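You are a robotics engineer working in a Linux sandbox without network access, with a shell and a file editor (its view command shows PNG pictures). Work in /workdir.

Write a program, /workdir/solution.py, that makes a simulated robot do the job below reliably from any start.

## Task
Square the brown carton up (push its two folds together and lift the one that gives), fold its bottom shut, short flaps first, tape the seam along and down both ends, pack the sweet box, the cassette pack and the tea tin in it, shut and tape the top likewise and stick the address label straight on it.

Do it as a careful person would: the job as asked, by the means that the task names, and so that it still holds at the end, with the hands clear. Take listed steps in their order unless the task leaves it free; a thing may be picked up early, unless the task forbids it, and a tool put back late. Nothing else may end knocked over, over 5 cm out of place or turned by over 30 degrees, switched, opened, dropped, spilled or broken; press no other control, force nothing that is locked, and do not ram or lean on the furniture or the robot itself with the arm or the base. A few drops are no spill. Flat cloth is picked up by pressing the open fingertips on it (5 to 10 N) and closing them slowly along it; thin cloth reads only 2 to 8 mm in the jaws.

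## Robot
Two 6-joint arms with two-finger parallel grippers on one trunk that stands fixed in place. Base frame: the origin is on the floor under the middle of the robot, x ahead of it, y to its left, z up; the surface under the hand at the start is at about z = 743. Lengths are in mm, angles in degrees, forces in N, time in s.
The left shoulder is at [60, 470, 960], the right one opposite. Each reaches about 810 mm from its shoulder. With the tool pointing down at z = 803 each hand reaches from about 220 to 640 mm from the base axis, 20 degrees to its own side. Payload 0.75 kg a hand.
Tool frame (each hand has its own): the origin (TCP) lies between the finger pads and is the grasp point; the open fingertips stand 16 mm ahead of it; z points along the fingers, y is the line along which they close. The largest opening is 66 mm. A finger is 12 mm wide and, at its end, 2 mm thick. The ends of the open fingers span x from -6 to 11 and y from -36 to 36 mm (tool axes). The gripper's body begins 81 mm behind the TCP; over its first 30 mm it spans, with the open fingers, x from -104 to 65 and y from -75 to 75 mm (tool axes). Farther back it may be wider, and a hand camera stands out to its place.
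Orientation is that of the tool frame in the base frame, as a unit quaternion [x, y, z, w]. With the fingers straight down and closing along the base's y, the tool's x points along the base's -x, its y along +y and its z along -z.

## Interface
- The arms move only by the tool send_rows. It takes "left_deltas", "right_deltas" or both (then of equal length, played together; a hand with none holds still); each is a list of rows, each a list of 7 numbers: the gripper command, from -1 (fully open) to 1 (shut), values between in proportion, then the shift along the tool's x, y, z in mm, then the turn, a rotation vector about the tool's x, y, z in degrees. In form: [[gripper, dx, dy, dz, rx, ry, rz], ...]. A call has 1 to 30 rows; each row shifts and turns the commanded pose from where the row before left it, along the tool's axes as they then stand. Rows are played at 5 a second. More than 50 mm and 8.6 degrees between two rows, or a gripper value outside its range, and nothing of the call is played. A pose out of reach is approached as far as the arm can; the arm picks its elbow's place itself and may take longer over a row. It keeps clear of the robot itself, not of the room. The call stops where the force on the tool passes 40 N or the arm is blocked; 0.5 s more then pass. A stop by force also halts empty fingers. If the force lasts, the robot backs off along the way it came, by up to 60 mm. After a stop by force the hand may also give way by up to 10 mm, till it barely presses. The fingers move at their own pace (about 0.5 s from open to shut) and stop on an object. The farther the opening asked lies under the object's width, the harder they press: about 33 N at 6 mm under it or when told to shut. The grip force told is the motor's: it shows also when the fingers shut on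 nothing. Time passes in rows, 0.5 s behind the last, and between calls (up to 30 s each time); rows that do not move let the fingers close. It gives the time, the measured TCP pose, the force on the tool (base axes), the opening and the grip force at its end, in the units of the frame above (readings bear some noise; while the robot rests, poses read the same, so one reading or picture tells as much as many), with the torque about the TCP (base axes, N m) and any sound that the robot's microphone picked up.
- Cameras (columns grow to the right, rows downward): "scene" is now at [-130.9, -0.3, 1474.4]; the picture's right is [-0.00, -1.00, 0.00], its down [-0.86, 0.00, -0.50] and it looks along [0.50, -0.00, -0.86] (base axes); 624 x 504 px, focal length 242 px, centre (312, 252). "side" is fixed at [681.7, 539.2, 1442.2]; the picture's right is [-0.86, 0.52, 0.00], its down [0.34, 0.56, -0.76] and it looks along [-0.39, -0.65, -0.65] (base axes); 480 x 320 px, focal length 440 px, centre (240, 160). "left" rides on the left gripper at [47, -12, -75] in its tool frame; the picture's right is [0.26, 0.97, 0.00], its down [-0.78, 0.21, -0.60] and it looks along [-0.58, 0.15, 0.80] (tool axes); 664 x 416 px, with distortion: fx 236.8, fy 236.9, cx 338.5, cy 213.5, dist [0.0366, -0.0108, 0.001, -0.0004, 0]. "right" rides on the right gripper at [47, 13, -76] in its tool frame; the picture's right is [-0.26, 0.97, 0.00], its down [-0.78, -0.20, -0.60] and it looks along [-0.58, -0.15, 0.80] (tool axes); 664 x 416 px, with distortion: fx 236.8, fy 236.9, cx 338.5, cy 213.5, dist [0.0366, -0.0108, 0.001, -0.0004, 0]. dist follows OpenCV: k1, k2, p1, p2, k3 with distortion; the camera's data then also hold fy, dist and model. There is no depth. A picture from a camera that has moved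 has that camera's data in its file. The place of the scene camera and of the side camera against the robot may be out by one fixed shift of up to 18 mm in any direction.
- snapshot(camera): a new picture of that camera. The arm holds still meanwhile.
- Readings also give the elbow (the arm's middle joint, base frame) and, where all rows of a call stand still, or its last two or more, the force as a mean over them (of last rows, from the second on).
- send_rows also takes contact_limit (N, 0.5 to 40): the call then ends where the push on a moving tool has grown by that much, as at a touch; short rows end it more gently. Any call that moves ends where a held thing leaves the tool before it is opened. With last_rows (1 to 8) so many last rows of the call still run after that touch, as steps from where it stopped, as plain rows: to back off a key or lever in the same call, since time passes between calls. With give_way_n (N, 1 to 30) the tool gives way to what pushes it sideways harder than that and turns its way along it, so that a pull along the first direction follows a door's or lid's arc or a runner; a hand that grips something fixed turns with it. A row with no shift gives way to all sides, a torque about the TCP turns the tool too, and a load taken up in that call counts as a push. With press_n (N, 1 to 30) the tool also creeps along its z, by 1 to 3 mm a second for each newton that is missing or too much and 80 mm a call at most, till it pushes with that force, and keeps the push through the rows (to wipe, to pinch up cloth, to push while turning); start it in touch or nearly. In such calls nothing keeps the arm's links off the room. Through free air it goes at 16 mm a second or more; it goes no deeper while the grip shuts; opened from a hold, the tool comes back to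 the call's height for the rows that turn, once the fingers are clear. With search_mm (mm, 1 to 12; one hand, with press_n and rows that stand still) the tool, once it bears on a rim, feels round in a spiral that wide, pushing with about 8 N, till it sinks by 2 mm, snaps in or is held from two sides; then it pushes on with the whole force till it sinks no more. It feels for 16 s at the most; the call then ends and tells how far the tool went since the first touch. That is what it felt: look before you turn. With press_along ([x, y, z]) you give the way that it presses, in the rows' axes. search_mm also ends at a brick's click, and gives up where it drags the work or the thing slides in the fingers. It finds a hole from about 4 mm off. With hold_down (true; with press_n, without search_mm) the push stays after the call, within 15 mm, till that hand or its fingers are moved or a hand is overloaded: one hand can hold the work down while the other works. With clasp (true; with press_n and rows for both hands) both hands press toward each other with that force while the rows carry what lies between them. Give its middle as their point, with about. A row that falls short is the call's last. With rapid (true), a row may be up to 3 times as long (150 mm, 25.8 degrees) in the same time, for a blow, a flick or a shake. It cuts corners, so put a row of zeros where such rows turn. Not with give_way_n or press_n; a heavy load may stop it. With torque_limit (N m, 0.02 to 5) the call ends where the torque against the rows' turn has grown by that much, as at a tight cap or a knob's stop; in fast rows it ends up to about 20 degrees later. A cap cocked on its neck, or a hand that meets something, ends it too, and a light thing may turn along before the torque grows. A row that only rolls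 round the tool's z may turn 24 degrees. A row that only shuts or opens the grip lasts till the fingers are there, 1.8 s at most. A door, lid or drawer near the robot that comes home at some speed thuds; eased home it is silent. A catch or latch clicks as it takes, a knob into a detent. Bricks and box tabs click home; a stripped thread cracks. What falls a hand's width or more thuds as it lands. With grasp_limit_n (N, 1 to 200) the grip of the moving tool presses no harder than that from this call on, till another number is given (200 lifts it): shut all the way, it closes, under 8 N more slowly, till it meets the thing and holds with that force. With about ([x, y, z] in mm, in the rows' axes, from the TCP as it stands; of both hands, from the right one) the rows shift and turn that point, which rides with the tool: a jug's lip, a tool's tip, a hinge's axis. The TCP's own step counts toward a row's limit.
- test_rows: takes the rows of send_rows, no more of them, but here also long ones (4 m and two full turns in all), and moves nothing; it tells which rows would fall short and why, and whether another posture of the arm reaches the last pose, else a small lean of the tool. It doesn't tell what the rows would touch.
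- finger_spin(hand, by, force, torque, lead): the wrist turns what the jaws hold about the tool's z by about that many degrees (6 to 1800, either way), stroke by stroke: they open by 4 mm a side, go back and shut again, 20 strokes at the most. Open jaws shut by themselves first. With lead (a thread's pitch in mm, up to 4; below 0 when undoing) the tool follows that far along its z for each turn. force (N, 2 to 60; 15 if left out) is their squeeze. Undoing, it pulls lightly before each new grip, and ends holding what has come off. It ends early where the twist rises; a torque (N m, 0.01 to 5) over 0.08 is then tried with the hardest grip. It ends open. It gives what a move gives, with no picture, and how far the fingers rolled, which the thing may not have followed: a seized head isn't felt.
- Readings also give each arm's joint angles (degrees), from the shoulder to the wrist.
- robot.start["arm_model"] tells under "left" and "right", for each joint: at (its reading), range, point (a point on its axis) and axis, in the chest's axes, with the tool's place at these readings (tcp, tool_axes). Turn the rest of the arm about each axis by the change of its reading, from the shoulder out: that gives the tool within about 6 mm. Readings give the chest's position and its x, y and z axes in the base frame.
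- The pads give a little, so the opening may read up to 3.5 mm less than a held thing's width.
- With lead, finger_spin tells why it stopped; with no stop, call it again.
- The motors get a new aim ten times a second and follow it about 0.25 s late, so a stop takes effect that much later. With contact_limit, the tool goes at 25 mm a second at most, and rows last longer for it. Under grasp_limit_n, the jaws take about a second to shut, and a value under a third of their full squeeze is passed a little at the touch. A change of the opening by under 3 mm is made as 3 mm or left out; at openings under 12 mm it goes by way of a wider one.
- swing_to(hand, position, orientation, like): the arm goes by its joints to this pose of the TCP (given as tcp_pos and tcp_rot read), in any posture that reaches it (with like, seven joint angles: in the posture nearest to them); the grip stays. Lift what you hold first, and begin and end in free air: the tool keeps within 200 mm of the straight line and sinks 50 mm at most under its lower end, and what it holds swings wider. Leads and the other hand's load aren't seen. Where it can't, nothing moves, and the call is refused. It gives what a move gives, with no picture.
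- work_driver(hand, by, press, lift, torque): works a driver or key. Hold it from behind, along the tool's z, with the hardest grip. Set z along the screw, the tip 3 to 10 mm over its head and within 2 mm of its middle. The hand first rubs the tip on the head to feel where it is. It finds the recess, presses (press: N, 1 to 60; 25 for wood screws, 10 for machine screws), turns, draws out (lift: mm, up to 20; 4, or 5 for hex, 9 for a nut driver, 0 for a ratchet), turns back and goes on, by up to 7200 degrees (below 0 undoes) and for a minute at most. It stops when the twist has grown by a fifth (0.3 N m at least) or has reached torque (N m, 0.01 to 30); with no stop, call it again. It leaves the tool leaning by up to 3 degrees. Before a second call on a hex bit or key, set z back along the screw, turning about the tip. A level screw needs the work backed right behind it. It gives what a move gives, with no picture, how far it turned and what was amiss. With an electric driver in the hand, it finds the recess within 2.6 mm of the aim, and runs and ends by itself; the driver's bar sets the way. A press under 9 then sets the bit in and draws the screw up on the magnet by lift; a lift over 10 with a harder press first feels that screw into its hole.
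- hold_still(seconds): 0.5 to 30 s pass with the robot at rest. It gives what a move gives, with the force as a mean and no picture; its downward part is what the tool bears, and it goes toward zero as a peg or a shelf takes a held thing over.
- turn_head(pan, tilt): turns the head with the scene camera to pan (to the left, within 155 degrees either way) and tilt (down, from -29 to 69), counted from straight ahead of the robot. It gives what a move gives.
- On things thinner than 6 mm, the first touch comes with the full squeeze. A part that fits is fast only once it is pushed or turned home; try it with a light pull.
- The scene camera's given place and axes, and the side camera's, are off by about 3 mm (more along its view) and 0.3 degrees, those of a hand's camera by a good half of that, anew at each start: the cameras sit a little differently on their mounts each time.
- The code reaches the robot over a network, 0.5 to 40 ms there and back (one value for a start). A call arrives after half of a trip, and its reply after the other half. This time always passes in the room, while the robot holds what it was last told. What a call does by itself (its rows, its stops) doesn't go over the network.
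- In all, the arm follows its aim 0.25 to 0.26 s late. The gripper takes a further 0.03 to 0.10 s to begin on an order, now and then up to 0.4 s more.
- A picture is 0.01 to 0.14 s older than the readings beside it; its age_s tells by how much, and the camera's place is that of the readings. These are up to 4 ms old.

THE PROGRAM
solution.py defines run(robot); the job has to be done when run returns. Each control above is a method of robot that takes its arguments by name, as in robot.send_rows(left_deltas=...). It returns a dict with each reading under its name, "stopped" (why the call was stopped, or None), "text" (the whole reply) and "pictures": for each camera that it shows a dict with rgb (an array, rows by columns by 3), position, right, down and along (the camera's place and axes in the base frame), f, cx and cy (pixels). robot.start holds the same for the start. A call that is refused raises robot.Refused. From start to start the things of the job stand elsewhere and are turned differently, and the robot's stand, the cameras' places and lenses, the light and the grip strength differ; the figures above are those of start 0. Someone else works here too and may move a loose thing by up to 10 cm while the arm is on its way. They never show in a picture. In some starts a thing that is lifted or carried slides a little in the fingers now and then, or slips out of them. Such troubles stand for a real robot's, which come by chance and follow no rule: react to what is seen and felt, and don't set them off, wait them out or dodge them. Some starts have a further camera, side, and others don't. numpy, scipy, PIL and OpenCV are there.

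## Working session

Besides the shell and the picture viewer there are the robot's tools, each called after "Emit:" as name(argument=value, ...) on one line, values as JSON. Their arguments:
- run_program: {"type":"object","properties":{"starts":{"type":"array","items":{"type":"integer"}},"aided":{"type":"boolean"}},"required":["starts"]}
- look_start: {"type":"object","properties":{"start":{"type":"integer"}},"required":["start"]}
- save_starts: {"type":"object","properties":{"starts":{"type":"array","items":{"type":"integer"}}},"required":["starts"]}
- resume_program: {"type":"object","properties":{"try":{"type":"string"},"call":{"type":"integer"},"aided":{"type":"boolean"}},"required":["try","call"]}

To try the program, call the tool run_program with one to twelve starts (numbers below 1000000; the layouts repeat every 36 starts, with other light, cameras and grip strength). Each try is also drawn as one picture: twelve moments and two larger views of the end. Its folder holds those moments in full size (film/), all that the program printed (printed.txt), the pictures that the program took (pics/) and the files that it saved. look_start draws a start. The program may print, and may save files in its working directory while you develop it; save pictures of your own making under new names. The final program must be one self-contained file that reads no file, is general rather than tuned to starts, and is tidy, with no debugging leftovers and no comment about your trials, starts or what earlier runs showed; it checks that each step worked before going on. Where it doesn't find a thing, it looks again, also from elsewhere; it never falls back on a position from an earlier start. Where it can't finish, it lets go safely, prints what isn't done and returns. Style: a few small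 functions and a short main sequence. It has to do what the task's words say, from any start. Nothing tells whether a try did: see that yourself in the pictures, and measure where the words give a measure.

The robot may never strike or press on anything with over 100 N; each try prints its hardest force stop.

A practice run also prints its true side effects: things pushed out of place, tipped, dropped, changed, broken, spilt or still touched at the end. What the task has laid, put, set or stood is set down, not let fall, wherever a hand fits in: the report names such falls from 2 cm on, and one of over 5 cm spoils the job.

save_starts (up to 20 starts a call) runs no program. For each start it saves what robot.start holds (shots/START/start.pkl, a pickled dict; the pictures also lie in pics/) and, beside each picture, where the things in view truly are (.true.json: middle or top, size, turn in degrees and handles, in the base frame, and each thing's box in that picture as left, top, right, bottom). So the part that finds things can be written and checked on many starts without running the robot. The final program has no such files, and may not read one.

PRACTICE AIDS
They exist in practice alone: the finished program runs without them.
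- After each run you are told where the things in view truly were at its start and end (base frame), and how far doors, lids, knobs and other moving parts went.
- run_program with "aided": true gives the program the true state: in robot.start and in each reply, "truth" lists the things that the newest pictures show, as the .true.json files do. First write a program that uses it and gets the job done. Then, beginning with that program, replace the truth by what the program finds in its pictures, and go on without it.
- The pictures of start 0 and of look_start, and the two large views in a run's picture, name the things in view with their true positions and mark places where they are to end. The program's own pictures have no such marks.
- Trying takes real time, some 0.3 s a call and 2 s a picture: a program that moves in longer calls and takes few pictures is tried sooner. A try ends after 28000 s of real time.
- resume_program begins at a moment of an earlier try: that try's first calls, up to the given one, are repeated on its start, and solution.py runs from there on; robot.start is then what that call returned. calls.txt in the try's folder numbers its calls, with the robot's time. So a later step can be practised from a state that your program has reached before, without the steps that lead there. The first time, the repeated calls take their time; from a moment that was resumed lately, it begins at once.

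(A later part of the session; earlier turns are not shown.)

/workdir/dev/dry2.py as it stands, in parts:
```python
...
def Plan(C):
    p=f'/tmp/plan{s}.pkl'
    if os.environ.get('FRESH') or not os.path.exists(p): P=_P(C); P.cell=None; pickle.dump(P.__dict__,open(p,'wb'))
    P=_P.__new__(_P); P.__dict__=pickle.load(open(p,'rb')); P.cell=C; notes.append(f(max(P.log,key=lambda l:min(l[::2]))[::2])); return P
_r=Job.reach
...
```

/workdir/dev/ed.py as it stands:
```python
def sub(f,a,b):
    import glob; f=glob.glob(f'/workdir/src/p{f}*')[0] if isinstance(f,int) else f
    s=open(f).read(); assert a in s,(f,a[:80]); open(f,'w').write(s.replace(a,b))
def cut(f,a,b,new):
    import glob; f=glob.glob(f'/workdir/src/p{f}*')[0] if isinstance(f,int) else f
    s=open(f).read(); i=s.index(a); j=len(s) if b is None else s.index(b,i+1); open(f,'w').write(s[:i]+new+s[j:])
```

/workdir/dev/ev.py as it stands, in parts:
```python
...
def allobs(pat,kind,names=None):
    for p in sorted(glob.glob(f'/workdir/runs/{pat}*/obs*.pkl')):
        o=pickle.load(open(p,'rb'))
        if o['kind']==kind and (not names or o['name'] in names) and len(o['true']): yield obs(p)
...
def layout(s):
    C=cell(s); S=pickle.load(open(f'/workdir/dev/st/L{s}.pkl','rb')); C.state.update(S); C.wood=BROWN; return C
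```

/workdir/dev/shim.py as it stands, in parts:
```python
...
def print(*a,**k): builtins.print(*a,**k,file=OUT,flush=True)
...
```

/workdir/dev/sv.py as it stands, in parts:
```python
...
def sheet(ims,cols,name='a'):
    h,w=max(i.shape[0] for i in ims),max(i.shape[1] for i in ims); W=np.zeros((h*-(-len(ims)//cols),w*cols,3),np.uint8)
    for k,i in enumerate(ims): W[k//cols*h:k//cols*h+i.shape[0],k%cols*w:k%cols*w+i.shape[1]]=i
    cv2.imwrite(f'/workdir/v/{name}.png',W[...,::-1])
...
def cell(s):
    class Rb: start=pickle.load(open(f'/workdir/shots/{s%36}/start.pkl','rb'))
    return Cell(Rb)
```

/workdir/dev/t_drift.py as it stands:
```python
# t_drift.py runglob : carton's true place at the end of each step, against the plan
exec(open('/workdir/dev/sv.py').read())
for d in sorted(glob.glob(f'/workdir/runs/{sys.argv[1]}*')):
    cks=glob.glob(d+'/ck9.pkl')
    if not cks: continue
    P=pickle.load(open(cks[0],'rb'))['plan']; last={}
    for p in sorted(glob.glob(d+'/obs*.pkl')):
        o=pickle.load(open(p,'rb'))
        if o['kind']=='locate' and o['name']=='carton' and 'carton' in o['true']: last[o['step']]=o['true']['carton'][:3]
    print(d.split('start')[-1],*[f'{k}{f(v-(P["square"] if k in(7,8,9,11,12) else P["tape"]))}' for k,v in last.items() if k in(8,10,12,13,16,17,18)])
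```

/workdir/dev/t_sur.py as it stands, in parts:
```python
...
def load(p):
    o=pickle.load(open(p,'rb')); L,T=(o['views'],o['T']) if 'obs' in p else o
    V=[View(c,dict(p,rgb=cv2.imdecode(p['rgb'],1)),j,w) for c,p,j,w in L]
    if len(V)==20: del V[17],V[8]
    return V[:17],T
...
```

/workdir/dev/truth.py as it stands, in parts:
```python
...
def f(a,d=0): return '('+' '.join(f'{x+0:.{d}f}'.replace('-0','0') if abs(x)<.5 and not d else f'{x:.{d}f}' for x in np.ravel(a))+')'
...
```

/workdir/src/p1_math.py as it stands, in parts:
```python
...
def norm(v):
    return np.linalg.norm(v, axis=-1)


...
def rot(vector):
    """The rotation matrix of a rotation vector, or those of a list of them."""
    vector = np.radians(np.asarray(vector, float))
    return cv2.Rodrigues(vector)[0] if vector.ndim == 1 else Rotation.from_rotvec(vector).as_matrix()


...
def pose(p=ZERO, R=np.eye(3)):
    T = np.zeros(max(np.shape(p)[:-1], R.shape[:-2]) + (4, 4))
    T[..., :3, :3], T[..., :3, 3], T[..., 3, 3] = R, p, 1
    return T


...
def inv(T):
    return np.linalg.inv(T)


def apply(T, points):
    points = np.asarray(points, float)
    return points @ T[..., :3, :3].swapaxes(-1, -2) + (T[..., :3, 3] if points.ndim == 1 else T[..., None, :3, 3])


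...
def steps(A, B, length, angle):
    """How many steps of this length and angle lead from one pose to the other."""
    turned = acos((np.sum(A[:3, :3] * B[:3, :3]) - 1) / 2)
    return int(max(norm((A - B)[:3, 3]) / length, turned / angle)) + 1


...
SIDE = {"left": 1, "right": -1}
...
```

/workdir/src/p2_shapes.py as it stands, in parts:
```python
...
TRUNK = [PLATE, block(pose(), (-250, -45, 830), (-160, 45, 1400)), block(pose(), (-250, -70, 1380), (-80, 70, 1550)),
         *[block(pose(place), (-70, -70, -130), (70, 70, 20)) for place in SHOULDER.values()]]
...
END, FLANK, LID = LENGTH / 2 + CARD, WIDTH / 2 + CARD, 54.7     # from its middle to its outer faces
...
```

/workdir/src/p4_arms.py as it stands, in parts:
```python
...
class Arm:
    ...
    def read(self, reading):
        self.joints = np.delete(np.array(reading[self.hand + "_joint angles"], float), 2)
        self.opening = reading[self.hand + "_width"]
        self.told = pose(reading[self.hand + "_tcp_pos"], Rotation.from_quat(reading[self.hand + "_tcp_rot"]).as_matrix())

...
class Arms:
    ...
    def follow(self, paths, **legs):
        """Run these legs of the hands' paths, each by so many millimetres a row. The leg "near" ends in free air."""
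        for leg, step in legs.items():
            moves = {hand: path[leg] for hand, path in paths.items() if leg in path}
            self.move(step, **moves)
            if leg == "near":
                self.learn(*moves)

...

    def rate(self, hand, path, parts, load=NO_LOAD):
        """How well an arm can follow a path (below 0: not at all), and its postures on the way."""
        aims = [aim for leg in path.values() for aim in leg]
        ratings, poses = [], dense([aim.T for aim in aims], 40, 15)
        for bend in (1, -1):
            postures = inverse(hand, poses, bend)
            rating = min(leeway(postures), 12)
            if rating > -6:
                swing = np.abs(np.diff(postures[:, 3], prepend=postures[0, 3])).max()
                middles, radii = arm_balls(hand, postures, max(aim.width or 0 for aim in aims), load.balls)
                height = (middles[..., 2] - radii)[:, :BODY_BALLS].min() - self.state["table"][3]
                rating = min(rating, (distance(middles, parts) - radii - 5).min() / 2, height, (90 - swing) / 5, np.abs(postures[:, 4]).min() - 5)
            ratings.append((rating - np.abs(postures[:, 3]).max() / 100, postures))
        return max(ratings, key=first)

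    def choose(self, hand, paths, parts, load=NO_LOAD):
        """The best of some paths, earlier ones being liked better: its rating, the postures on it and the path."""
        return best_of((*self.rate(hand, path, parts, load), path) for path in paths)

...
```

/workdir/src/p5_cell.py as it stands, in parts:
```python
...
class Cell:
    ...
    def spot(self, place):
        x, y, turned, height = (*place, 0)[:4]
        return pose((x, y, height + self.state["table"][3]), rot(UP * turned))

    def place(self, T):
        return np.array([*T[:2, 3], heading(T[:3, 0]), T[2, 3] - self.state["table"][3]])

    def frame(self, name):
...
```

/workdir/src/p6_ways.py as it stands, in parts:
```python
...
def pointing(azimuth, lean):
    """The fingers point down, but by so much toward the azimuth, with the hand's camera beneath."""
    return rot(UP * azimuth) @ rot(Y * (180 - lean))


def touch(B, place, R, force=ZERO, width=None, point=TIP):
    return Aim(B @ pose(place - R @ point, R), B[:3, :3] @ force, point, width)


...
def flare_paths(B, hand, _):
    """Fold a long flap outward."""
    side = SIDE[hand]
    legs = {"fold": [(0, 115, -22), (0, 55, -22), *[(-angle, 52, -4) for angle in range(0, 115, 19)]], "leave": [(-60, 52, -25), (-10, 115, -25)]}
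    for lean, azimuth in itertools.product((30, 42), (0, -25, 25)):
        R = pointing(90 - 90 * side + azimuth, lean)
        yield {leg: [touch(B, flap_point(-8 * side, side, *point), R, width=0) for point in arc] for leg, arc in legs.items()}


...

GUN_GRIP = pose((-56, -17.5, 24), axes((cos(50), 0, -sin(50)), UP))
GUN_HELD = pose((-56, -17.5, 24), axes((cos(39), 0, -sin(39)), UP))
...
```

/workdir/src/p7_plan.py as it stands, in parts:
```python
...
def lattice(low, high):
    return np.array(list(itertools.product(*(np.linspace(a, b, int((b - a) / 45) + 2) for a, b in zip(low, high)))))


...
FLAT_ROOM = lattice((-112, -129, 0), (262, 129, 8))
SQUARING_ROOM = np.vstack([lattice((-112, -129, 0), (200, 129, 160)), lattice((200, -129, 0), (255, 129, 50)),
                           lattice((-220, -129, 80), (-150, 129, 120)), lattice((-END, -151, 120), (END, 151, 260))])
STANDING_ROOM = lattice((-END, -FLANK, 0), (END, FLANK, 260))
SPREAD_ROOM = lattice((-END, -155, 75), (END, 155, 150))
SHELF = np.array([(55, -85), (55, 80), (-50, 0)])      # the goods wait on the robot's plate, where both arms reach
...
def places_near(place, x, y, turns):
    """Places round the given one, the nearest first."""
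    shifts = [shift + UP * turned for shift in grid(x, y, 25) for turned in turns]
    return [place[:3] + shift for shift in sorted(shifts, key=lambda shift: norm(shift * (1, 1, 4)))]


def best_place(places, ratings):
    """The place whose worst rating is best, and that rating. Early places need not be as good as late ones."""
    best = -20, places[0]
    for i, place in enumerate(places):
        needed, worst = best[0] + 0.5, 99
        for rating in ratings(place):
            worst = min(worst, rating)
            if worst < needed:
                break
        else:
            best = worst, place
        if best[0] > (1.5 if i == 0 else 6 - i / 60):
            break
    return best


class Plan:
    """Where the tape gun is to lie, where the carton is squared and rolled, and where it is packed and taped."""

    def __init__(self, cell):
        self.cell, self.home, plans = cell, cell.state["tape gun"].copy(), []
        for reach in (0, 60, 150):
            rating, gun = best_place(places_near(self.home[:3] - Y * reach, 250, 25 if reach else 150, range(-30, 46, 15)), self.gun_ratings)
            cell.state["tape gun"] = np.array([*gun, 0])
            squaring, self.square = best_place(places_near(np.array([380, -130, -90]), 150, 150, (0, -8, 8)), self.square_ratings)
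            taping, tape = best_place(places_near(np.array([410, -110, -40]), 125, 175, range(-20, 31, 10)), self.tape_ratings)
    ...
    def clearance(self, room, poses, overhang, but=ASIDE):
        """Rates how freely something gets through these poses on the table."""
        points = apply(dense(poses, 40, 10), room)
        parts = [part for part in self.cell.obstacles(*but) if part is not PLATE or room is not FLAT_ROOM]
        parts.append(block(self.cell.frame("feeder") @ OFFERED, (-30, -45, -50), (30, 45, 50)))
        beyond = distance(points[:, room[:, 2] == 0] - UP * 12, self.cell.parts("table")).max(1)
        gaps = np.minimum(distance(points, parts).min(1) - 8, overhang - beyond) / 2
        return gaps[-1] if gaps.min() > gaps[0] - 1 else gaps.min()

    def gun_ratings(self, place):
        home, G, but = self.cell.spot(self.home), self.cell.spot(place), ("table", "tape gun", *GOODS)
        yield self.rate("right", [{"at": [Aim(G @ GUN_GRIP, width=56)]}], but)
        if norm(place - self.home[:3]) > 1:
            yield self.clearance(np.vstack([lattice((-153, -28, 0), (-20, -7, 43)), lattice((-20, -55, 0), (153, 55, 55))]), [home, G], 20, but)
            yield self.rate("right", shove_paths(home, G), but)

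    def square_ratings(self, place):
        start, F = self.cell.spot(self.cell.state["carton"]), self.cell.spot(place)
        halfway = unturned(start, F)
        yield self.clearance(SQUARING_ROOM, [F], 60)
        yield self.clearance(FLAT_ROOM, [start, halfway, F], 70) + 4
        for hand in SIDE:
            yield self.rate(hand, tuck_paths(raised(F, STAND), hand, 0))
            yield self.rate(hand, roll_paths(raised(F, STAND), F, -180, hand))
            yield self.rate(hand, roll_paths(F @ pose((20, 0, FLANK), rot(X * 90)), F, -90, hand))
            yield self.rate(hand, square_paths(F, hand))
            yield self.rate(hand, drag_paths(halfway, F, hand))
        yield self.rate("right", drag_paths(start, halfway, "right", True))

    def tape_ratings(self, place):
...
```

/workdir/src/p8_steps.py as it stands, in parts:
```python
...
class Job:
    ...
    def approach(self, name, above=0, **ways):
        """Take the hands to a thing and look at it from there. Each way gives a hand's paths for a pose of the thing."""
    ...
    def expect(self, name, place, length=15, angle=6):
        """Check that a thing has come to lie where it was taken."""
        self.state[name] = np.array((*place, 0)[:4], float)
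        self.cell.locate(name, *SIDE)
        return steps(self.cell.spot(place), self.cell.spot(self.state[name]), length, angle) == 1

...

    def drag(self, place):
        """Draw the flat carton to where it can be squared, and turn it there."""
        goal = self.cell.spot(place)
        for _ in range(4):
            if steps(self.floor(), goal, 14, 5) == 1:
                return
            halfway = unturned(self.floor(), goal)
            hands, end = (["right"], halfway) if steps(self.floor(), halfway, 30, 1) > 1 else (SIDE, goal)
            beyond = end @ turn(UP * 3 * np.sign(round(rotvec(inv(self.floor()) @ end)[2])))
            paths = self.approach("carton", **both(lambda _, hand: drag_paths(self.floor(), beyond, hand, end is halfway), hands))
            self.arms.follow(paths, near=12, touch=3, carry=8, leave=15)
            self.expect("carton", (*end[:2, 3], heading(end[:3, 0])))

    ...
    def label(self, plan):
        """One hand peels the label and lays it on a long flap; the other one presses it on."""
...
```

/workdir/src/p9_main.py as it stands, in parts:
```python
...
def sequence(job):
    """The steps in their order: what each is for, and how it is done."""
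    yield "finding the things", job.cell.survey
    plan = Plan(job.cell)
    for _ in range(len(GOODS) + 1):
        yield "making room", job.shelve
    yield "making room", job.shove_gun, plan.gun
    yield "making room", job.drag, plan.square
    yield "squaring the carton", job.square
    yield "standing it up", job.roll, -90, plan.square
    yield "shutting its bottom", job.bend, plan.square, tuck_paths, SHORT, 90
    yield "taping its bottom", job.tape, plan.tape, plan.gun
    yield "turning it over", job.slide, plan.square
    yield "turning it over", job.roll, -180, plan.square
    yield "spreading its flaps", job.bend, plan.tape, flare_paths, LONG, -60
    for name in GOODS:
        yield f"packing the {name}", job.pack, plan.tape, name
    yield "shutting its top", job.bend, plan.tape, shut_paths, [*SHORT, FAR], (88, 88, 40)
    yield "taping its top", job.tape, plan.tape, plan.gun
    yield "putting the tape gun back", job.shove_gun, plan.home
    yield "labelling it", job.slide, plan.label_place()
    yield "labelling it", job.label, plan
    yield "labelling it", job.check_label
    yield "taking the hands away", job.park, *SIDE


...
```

```bash
cd /workdir && cat > /tmp/t22.py <<'E'
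exec(open('/workdir/dev/ev.py').read())
for s in map(int,sys.argv[1:]):
    out=[]
    for d in((0,0),(-38,0),(0,38),(-90,0)):
        C=layout(s); C.state['feeder'][:2]=apply(C.frame('feeder'),(*d,0))[:2]; P=Plan(C); l=max(P.log,key=lambda l:min(l[::2])); out.append(f'{f(l[2::2])}'+(f(l[3])+f(l[5]) if d[1]==0 else ''))
        if d==(0,0): C.state['tape gun'][:3]=P.gun; det=f(list(P.square_ratings(P.square)))+f(list(P.tape_ratings(P.tape))); fe=f(C.state['feeder'][:3])+f(C.state['table'][:3])
    print(s,fe,*out,'\n    ',det,flush=True)
E
export OMP_NUM_THREADS=1; (timeout 500 python3 /tmp/t22.py 3 9 15 > /tmp/a.txt & timeout 500 python3 /tmp/t22.py 21 31 0 22 > /tmp/b.txt; wait); cat /tmp/a.txt /tmp/b.txt
```

```text
3 (562 -26 -77)(569 -331 -89) (-2 -2)(330 -180 -90)(385 -185 -50) (1 4)(330 -180 -90)(385 -185 -40) (7 5) (-1 6)(355 -180 -82)(410 -160 -30) 
     (-2 3 12 11 11 7 5 12 6 11 12 12 12)(18 -2 11 11 8 10 8 -1 10 11 12 11 6 12 12 12)
9 (523 -17 -96)(514 -393 -98) (-4 -2)(305 -155 -90)(360 -210 -30) (-4 3)(305 -130 -90)(385 -185 -40) (4 3) (1 7)(330 -180 -90)(385 -135 -40) 
     (-4 9 12 11 11 7 9 12 7 9 12 12 12)(12 0 4 -2 4 -2 10 0 2 11 12 11 12 12 12 12)
15 (572 -109 -101)(498 -396 -101) (0 -6)(330 -130 -90)(360 -210 -40) (3 -3)(330 -105 -90)(385 -185 -40) (6 -3) (6 5)(330 -130 -90)(385 -160 -50) 
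     (0 4 12 11 11 7 9 12 8 11 12 12 12)(18 -6 9 5 3 -1 10 1 -2 11 12 11 11 12 12 12)
21 (517 35 -83)(665 -215 -78) (-9 -2)(355 -80 -82)(410 -185 -40) (-10 1)(355 -80 -82)(435 -160 -20) (-6 1) (-3 3)(380 -155 -82)(435 -160 -30) 
     (-9 -4 12 11 11 6 10 12 9 11 12 12 12)(-2 -2 8 8 6 6 9 -2 9 11 12 11 11 12 12 12)
31 (603 -67 -97)(543 -357 -97) (2 -2)(355 -130 -90)(385 -185 -40) (4 5)(355 -130 -90)(385 -160 -50) (7 5) (7 7)(355 -105 -90)(410 -135 -40) 
     (2 2 12 11 11 7 4 12 9 11 12 12 12)(18 -2 11 10 11 10 8 3 8 11 12 11 11 12 12 12)
0 (562 -3 -82)(495 -263 -101) (2 4)(330 -180 -90)(385 -185 -40) (3 6)(355 -155 -82)(385 -160 -40) (6 6) (3 2)(355 -155 -82)(410 -110 -40) 
     (5 19 12 11 11 7 2 12 6 10 12 12 12)(18 7 11 10 10 10 9 4 6 11 12 11 11 12 12 12)
22 (636 18 -98)(575 -275 -98) (7 2)(380 -130 -90)(410 -110 -40) (7 9)(380 -130 -90)(410 -110 -40) (7 9) (7 9)(380 -130 -90)(410 -110 -40) 
     (8 21 10 11 11 7 9 12 8 11 12 12 12)(18 2 11 11 10 10 11 9 10 11 12 11 11 12 12 12)
```

```bash
cd /workdir && cat > /tmp/e.py <<'E'
exec(open('/workdir/dev/ed.py').read())
sub(7,'lattice((-220, -129, 80), (-150, 129, 120)), lattice((-END, -151, 120), (END, 151, 260))])','''apply(pose(X * -112, rot(Y * -45)), lattice((0, -129, 0), (0, 129, 155))), lattice((-END, -151, 120), (END, 151, 260))])''')
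sub(7,'lattice((-END, -155, 75), (END, 155, 150))','lattice((-END, -155, 98), (END, 155, 150))')
sub(7,'(-30, -45, -50), (30, 45, 50)','(-30, -45, -45), (30, 45, 0)')
sub(6,'for angle in range(0, 115, 19)]','for angle in range(0, 109, 18)]')
E
python3 /tmp/e.py; sed -i 's/for d in((0,0),(-38,0),(0,38),(-90,0)):/for d in((0,0),(0,34)):/; s/ if d\[1\]==0 else ..))/))/' /tmp/t22.py
export OMP_NUM_THREADS=1; (timeout 500 python3 /tmp/t22.py 3 9 15 27 > /tmp/a.txt & timeout 500 python3 /tmp/t22.py 21 31 0 32 > /tmp/b.txt; wait); cat /tmp/a.txt /tmp/b.txt
python3 - <<'E'
exec(open('/workdir/dev/ev.py').read())
ims=[]
for o,C,V in allobs('094_start[15]','locate',['feeder']): ims.append(V[1].rgb)
V,T=load(9); ims+= [V[4].rgb,V[5].rgb]
sheet(ims[:4],2)
E
```

```text
3 (562 -26 -77)(569 -331 -89) (3 7)(330 -180 -90)(410 -135 -40) (7 7)(355 -130 -90)(410 -110 -40) 
     (4 3 12 11 11 7 5 12 6 11 12 12 12)(9 7 11 11 10 7 9 7 10 11 12 11 11 12 12 12)
9 (523 -17 -96)(514 -393 -98) (-4 7)(305 -130 -90)(385 -135 -40) (3 2)(330 -130 -90)(410 -110 -40) 
     (-4 11 12 11 11 7 9 12 8 11 12 12 12)(10 7 11 11 9 9 10 8 7 11 12 11 8 12 12 12)
15 (572 -109 -101)(498 -396 -101) (6 5)(330 -155 -90)(385 -160 -50) (2 5)(380 -130 -90)(385 -135 -50) 
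     (6 6 12 11 11 7 7 12 7 11 12 12 12)(6 5 9 9 7 7 8 9 9 11 12 11 11 12 12 12)
27 (635 52 -60)(633 -258 -76) (2 7)(380 -130 -90)(410 -110 -40) (2 7)(380 -130 -90)(410 -110 -40) 
     (2 11 12 11 11 7 10 12 8 11 12 12 12)(18 13 11 11 9 7 11 8 11 11 12 11 10 12 12 12)
21 (517 35 -83)(665 -215 -78) (-9 4)(355 -80 -82)(410 -110 -40) (-6 5)(380 -180 -82)(410 -110 -40) 
     (-9 -4 12 11 11 6 10 12 9 11 12 12 12)(6 6 8 8 6 6 10 4 9 11 12 11 10 12 12 12)
31 (603 -67 -97)(543 -357 -97) (3 7)(355 -130 -98)(385 -110 -40) (7 7)(355 -105 -90)(410 -110 -40) 
     (4 3 12 11 11 7 5 12 10 9 12 12 12)(8 7 11 11 9 10 11 9 7 11 12 11 8 12 12 12)
0 (562 -3 -82)(495 -263 -101) (6 7)(330 -80 -90)(410 -110 -40) (7 7)(355 -130 -90)(410 -110 -40) 
     (6 11 12 11 11 7 12 12 11 11 12 12 12)(8 7 11 11 9 8 9 8 8 11 12 11 11 12 12 12)
32 (640 117 -90)(551 -180 -95) (2 8)(380 -130 -90)(410 -110 -40) (2 8)(380 -130 -90)(410 -110 -40) 
     (23 41 11 11 11 7 2 12 8 8 12 12 12)(18 18 11 11 10 9 11 8 9 11 12 11 11 12 12 12)
```

View /workdir/v/a.png

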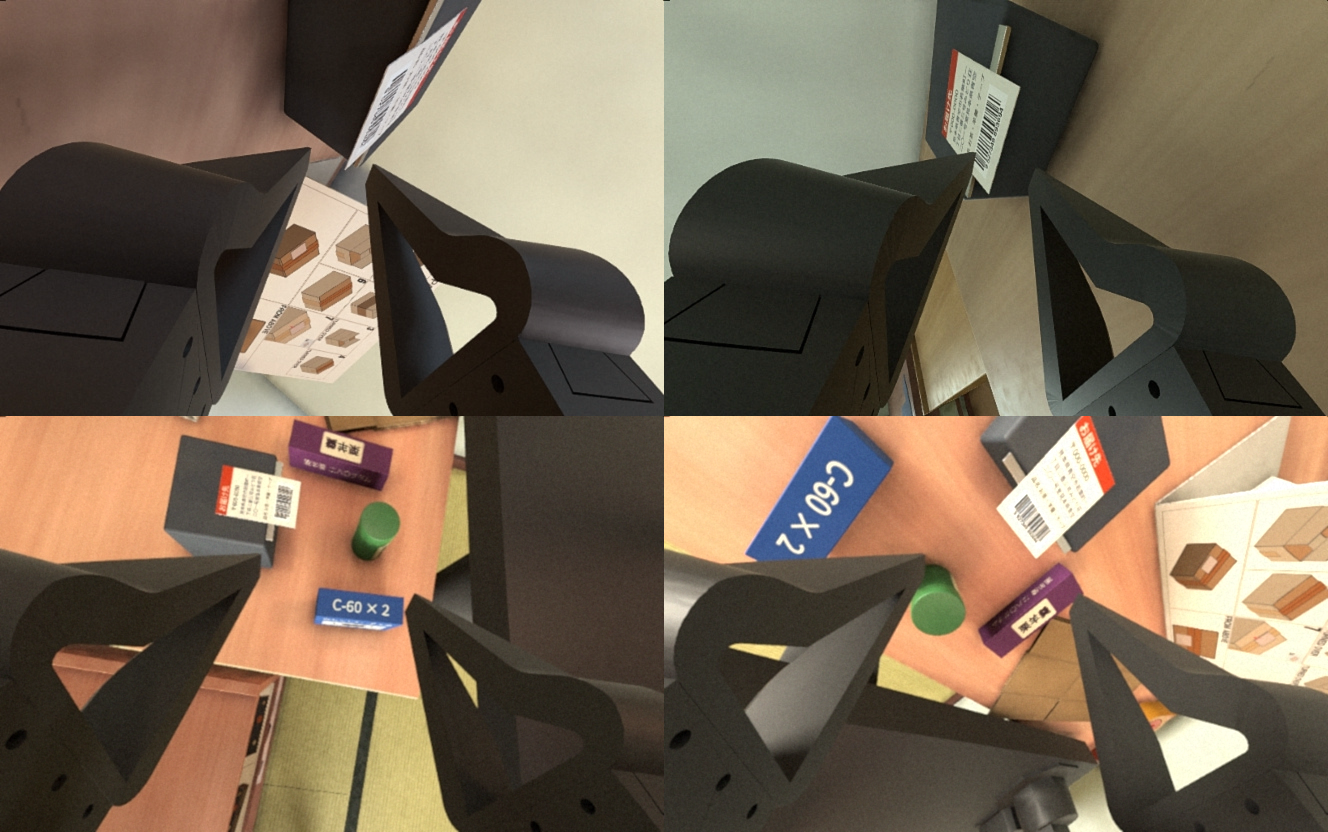

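```bash
cd /workdir && cat > /tmp/e.py <<'E'
exec(open('/workdir/dev/ed.py').read())
cut(7,'''    """Where the tape gun is to lie''','''    def rate(self''','''    """Where the tape gun and the label's feeder are to be, where the carton is squared and rolled, and where it is packed and taped."""

    def __init__(self, cell):
        self.cell, self.home, plans = cell, {name: cell.state[name] for name in ("tape gun", "feeder")}, []
        for back, aside in itertools.product((0, 34), (0, 60, 150)):
            cell.state.update(self.home, feeder=cell.place(cell.spot(self.home["feeder"]) @ pose(Y * back)))
            rating, gun = best_place(places_near(self.home["tape gun"][:3] - Y * aside, 250, 25 if aside else 150, range(-30, 46, 15)), self.gun_ratings)
            cell.state["tape gun"] = np.array([*gun, 0])
            squaring, self.square = best_place(places_near(np.array([380, -130, -90]), 125, 150, range(-14, 15, 7)), self.square_ratings)
            taping, tape = best_place(places_near(np.array([410, -110, -40]), 125, 175, range(-20, 31, 10)), self.tape_ratings)
            plans.append((min(rating, squaring, taping), gun, cell.state["feeder"], self.square, tape))
            self.log = getattr(self, "log", []) + [(rating, gun, squaring, self.square, taping, tape)]
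            if plans[-1][0] > 1.5:
                break
        cell.state.update({name: place.copy() for name, place in self.home.items()})
        _, self.gun, self.feeder, self.square, self.tape = max(plans, key=first)

''')
sub(7,'''        home, G, but = self.cell.spot(self.home), self.cell.spot(place)''','''        home, G, but = self.cell.frame("tape gun"), self.cell.spot(place)''')
sub(7,'if norm(place - self.home[:3]) > 1:','if steps(home, G, 1, 1) > 1:')
sub(7,'''        yield self.clearance(SQUARING_ROOM, [F], 60)
        yield self.clearance(FLAT_ROOM, [start, halfway, F], 70) + 4''','''        yield min(self.clearance(SQUARING_ROOM, [F], 90), self.clearance(STANDING_ROOM, [F], 25))
        yield self.clearance(FLAT_ROOM, [start, halfway, F], 85) + 4''')
sub(9,'plan.home','plan.home["tape gun"]')
sub(9,'''    yield "making room", job.drag''','''    yield "making room", job.nudge_feeder, plan.feeder
    yield "making room", job.drag''')
sub(6,'''GUN_GRIP = ''','''def nudge_paths(F, way):
    """Push the feeder back by its front, beneath the label."""
    for azimuth in (90, 70, 110, 55, 125):
        def aim(y, push=0):
            return touch(F, (0, y - 50, 32), pointing(azimuth, 60), Y * push, 0)

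        yield {"touch": [aim(-55), aim(-6)], "carry": [aim(0, 3), aim(way + 4, 7)], "leave": [aim(way - 55)]}


GUN_GRIP = ''')
sub(8,'''    def drag(self''','''    def nudge_feeder(self, place):
        def ways(F):
            return nudge_paths(F, min((inv(F) @ self.cell.spot(place))[1, 3], 35))

        if norm(place - self.state["feeder"]) > 15:
            hand = max(SIDE, key=lambda hand: self.arms.choose(hand, ways(self.cell.frame("feeder")), TRUNK)[0])
            self.arms.follow(self.approach("feeder", **{hand: ways}), touch=12, carry=5, leave=15)
            self.expect("feeder", place)

    def drag(self''')
sub('/workdir/dev/t_drift.py','(7,8,9,11,12)','(8,9,10,12,13)'); sub('/workdir/dev/t_drift.py','(8,10,12,13,16,17,18)','(9,11,13,14,17,18,19)')
sub('/workdir/dev/dry2.py',"[::2])); return P","[::2])+'F'*int(norm(P.feeder-P.home['feeder'])>9)); return P")
E
python3 /tmp/e.py; FRESH=1 ./dall | tr '\n' ';'
```

```text
0 ok (5 6 7) lab(0 -25 0) 12;1 ok (11 7 8) lab(0 -50 0) 18;2 ok (11 6 8) 9;3 ok (11 3 7) lab(0 -50 0) 12;4 ok (11 7 4) lab(0 -50 0) 11;5 ok (11 7 6) 9;6 ok (10 5 6) 12;7 ok (10 7 7) 9;8 ok (6 7 6) lab(0 -25 0) 14;9 ok (11 3 2)F 20;11 ok (11 4 8) 11;12 ok (8 6 7) shelve/r:-1 11;13 ok (6 2 8) 9;14 ok (11 4 6) 9;15 ok (11 6 5) lab(0 -25 0) 14;16 ok (6 7 8) 9;17 ok (11 6 7) 8;18 ok (4 5 8) 13;19 ok (11 7 8) 9;20 ok (7 6 8) 9;21 ok (11 -1 6)F 30;22 ok (3 7 9) 9;23 ok (11 7 6) shelve/r:-3 9;24 ok (10 6 7) 9;25 ok (11 4 8) 13;26 ok (11 6 7) lab(0 -25 0) 12;27 ok (11 7 7) lab(0 -50 0) 17;28 ok (11 7 7) 10;29 ok (11 5 8) 9;30 ok (11 7 7) 9;31 ok (11 7 7) lab(0 -25 0) 12;32 ok (11 2 8) 9;33 ok (11 7 8) 9;34 ok (11 7 6) lab(0 -25 0) 11;35 ok (6 6 8) 9;
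```

```bash
cd /workdir && python3 - <<'E'
exec(open('/workdir/dev/ed.py').read())
sub(7,'(1.5 if i == 0 else 6 - i / 60)','(3 if i == 0 else 6 - i / 80)')
E
cp -r src bak/src107; ./mk TRUTH=0 MAXF=5 DOG=4500
```

```text
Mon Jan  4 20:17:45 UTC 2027
```

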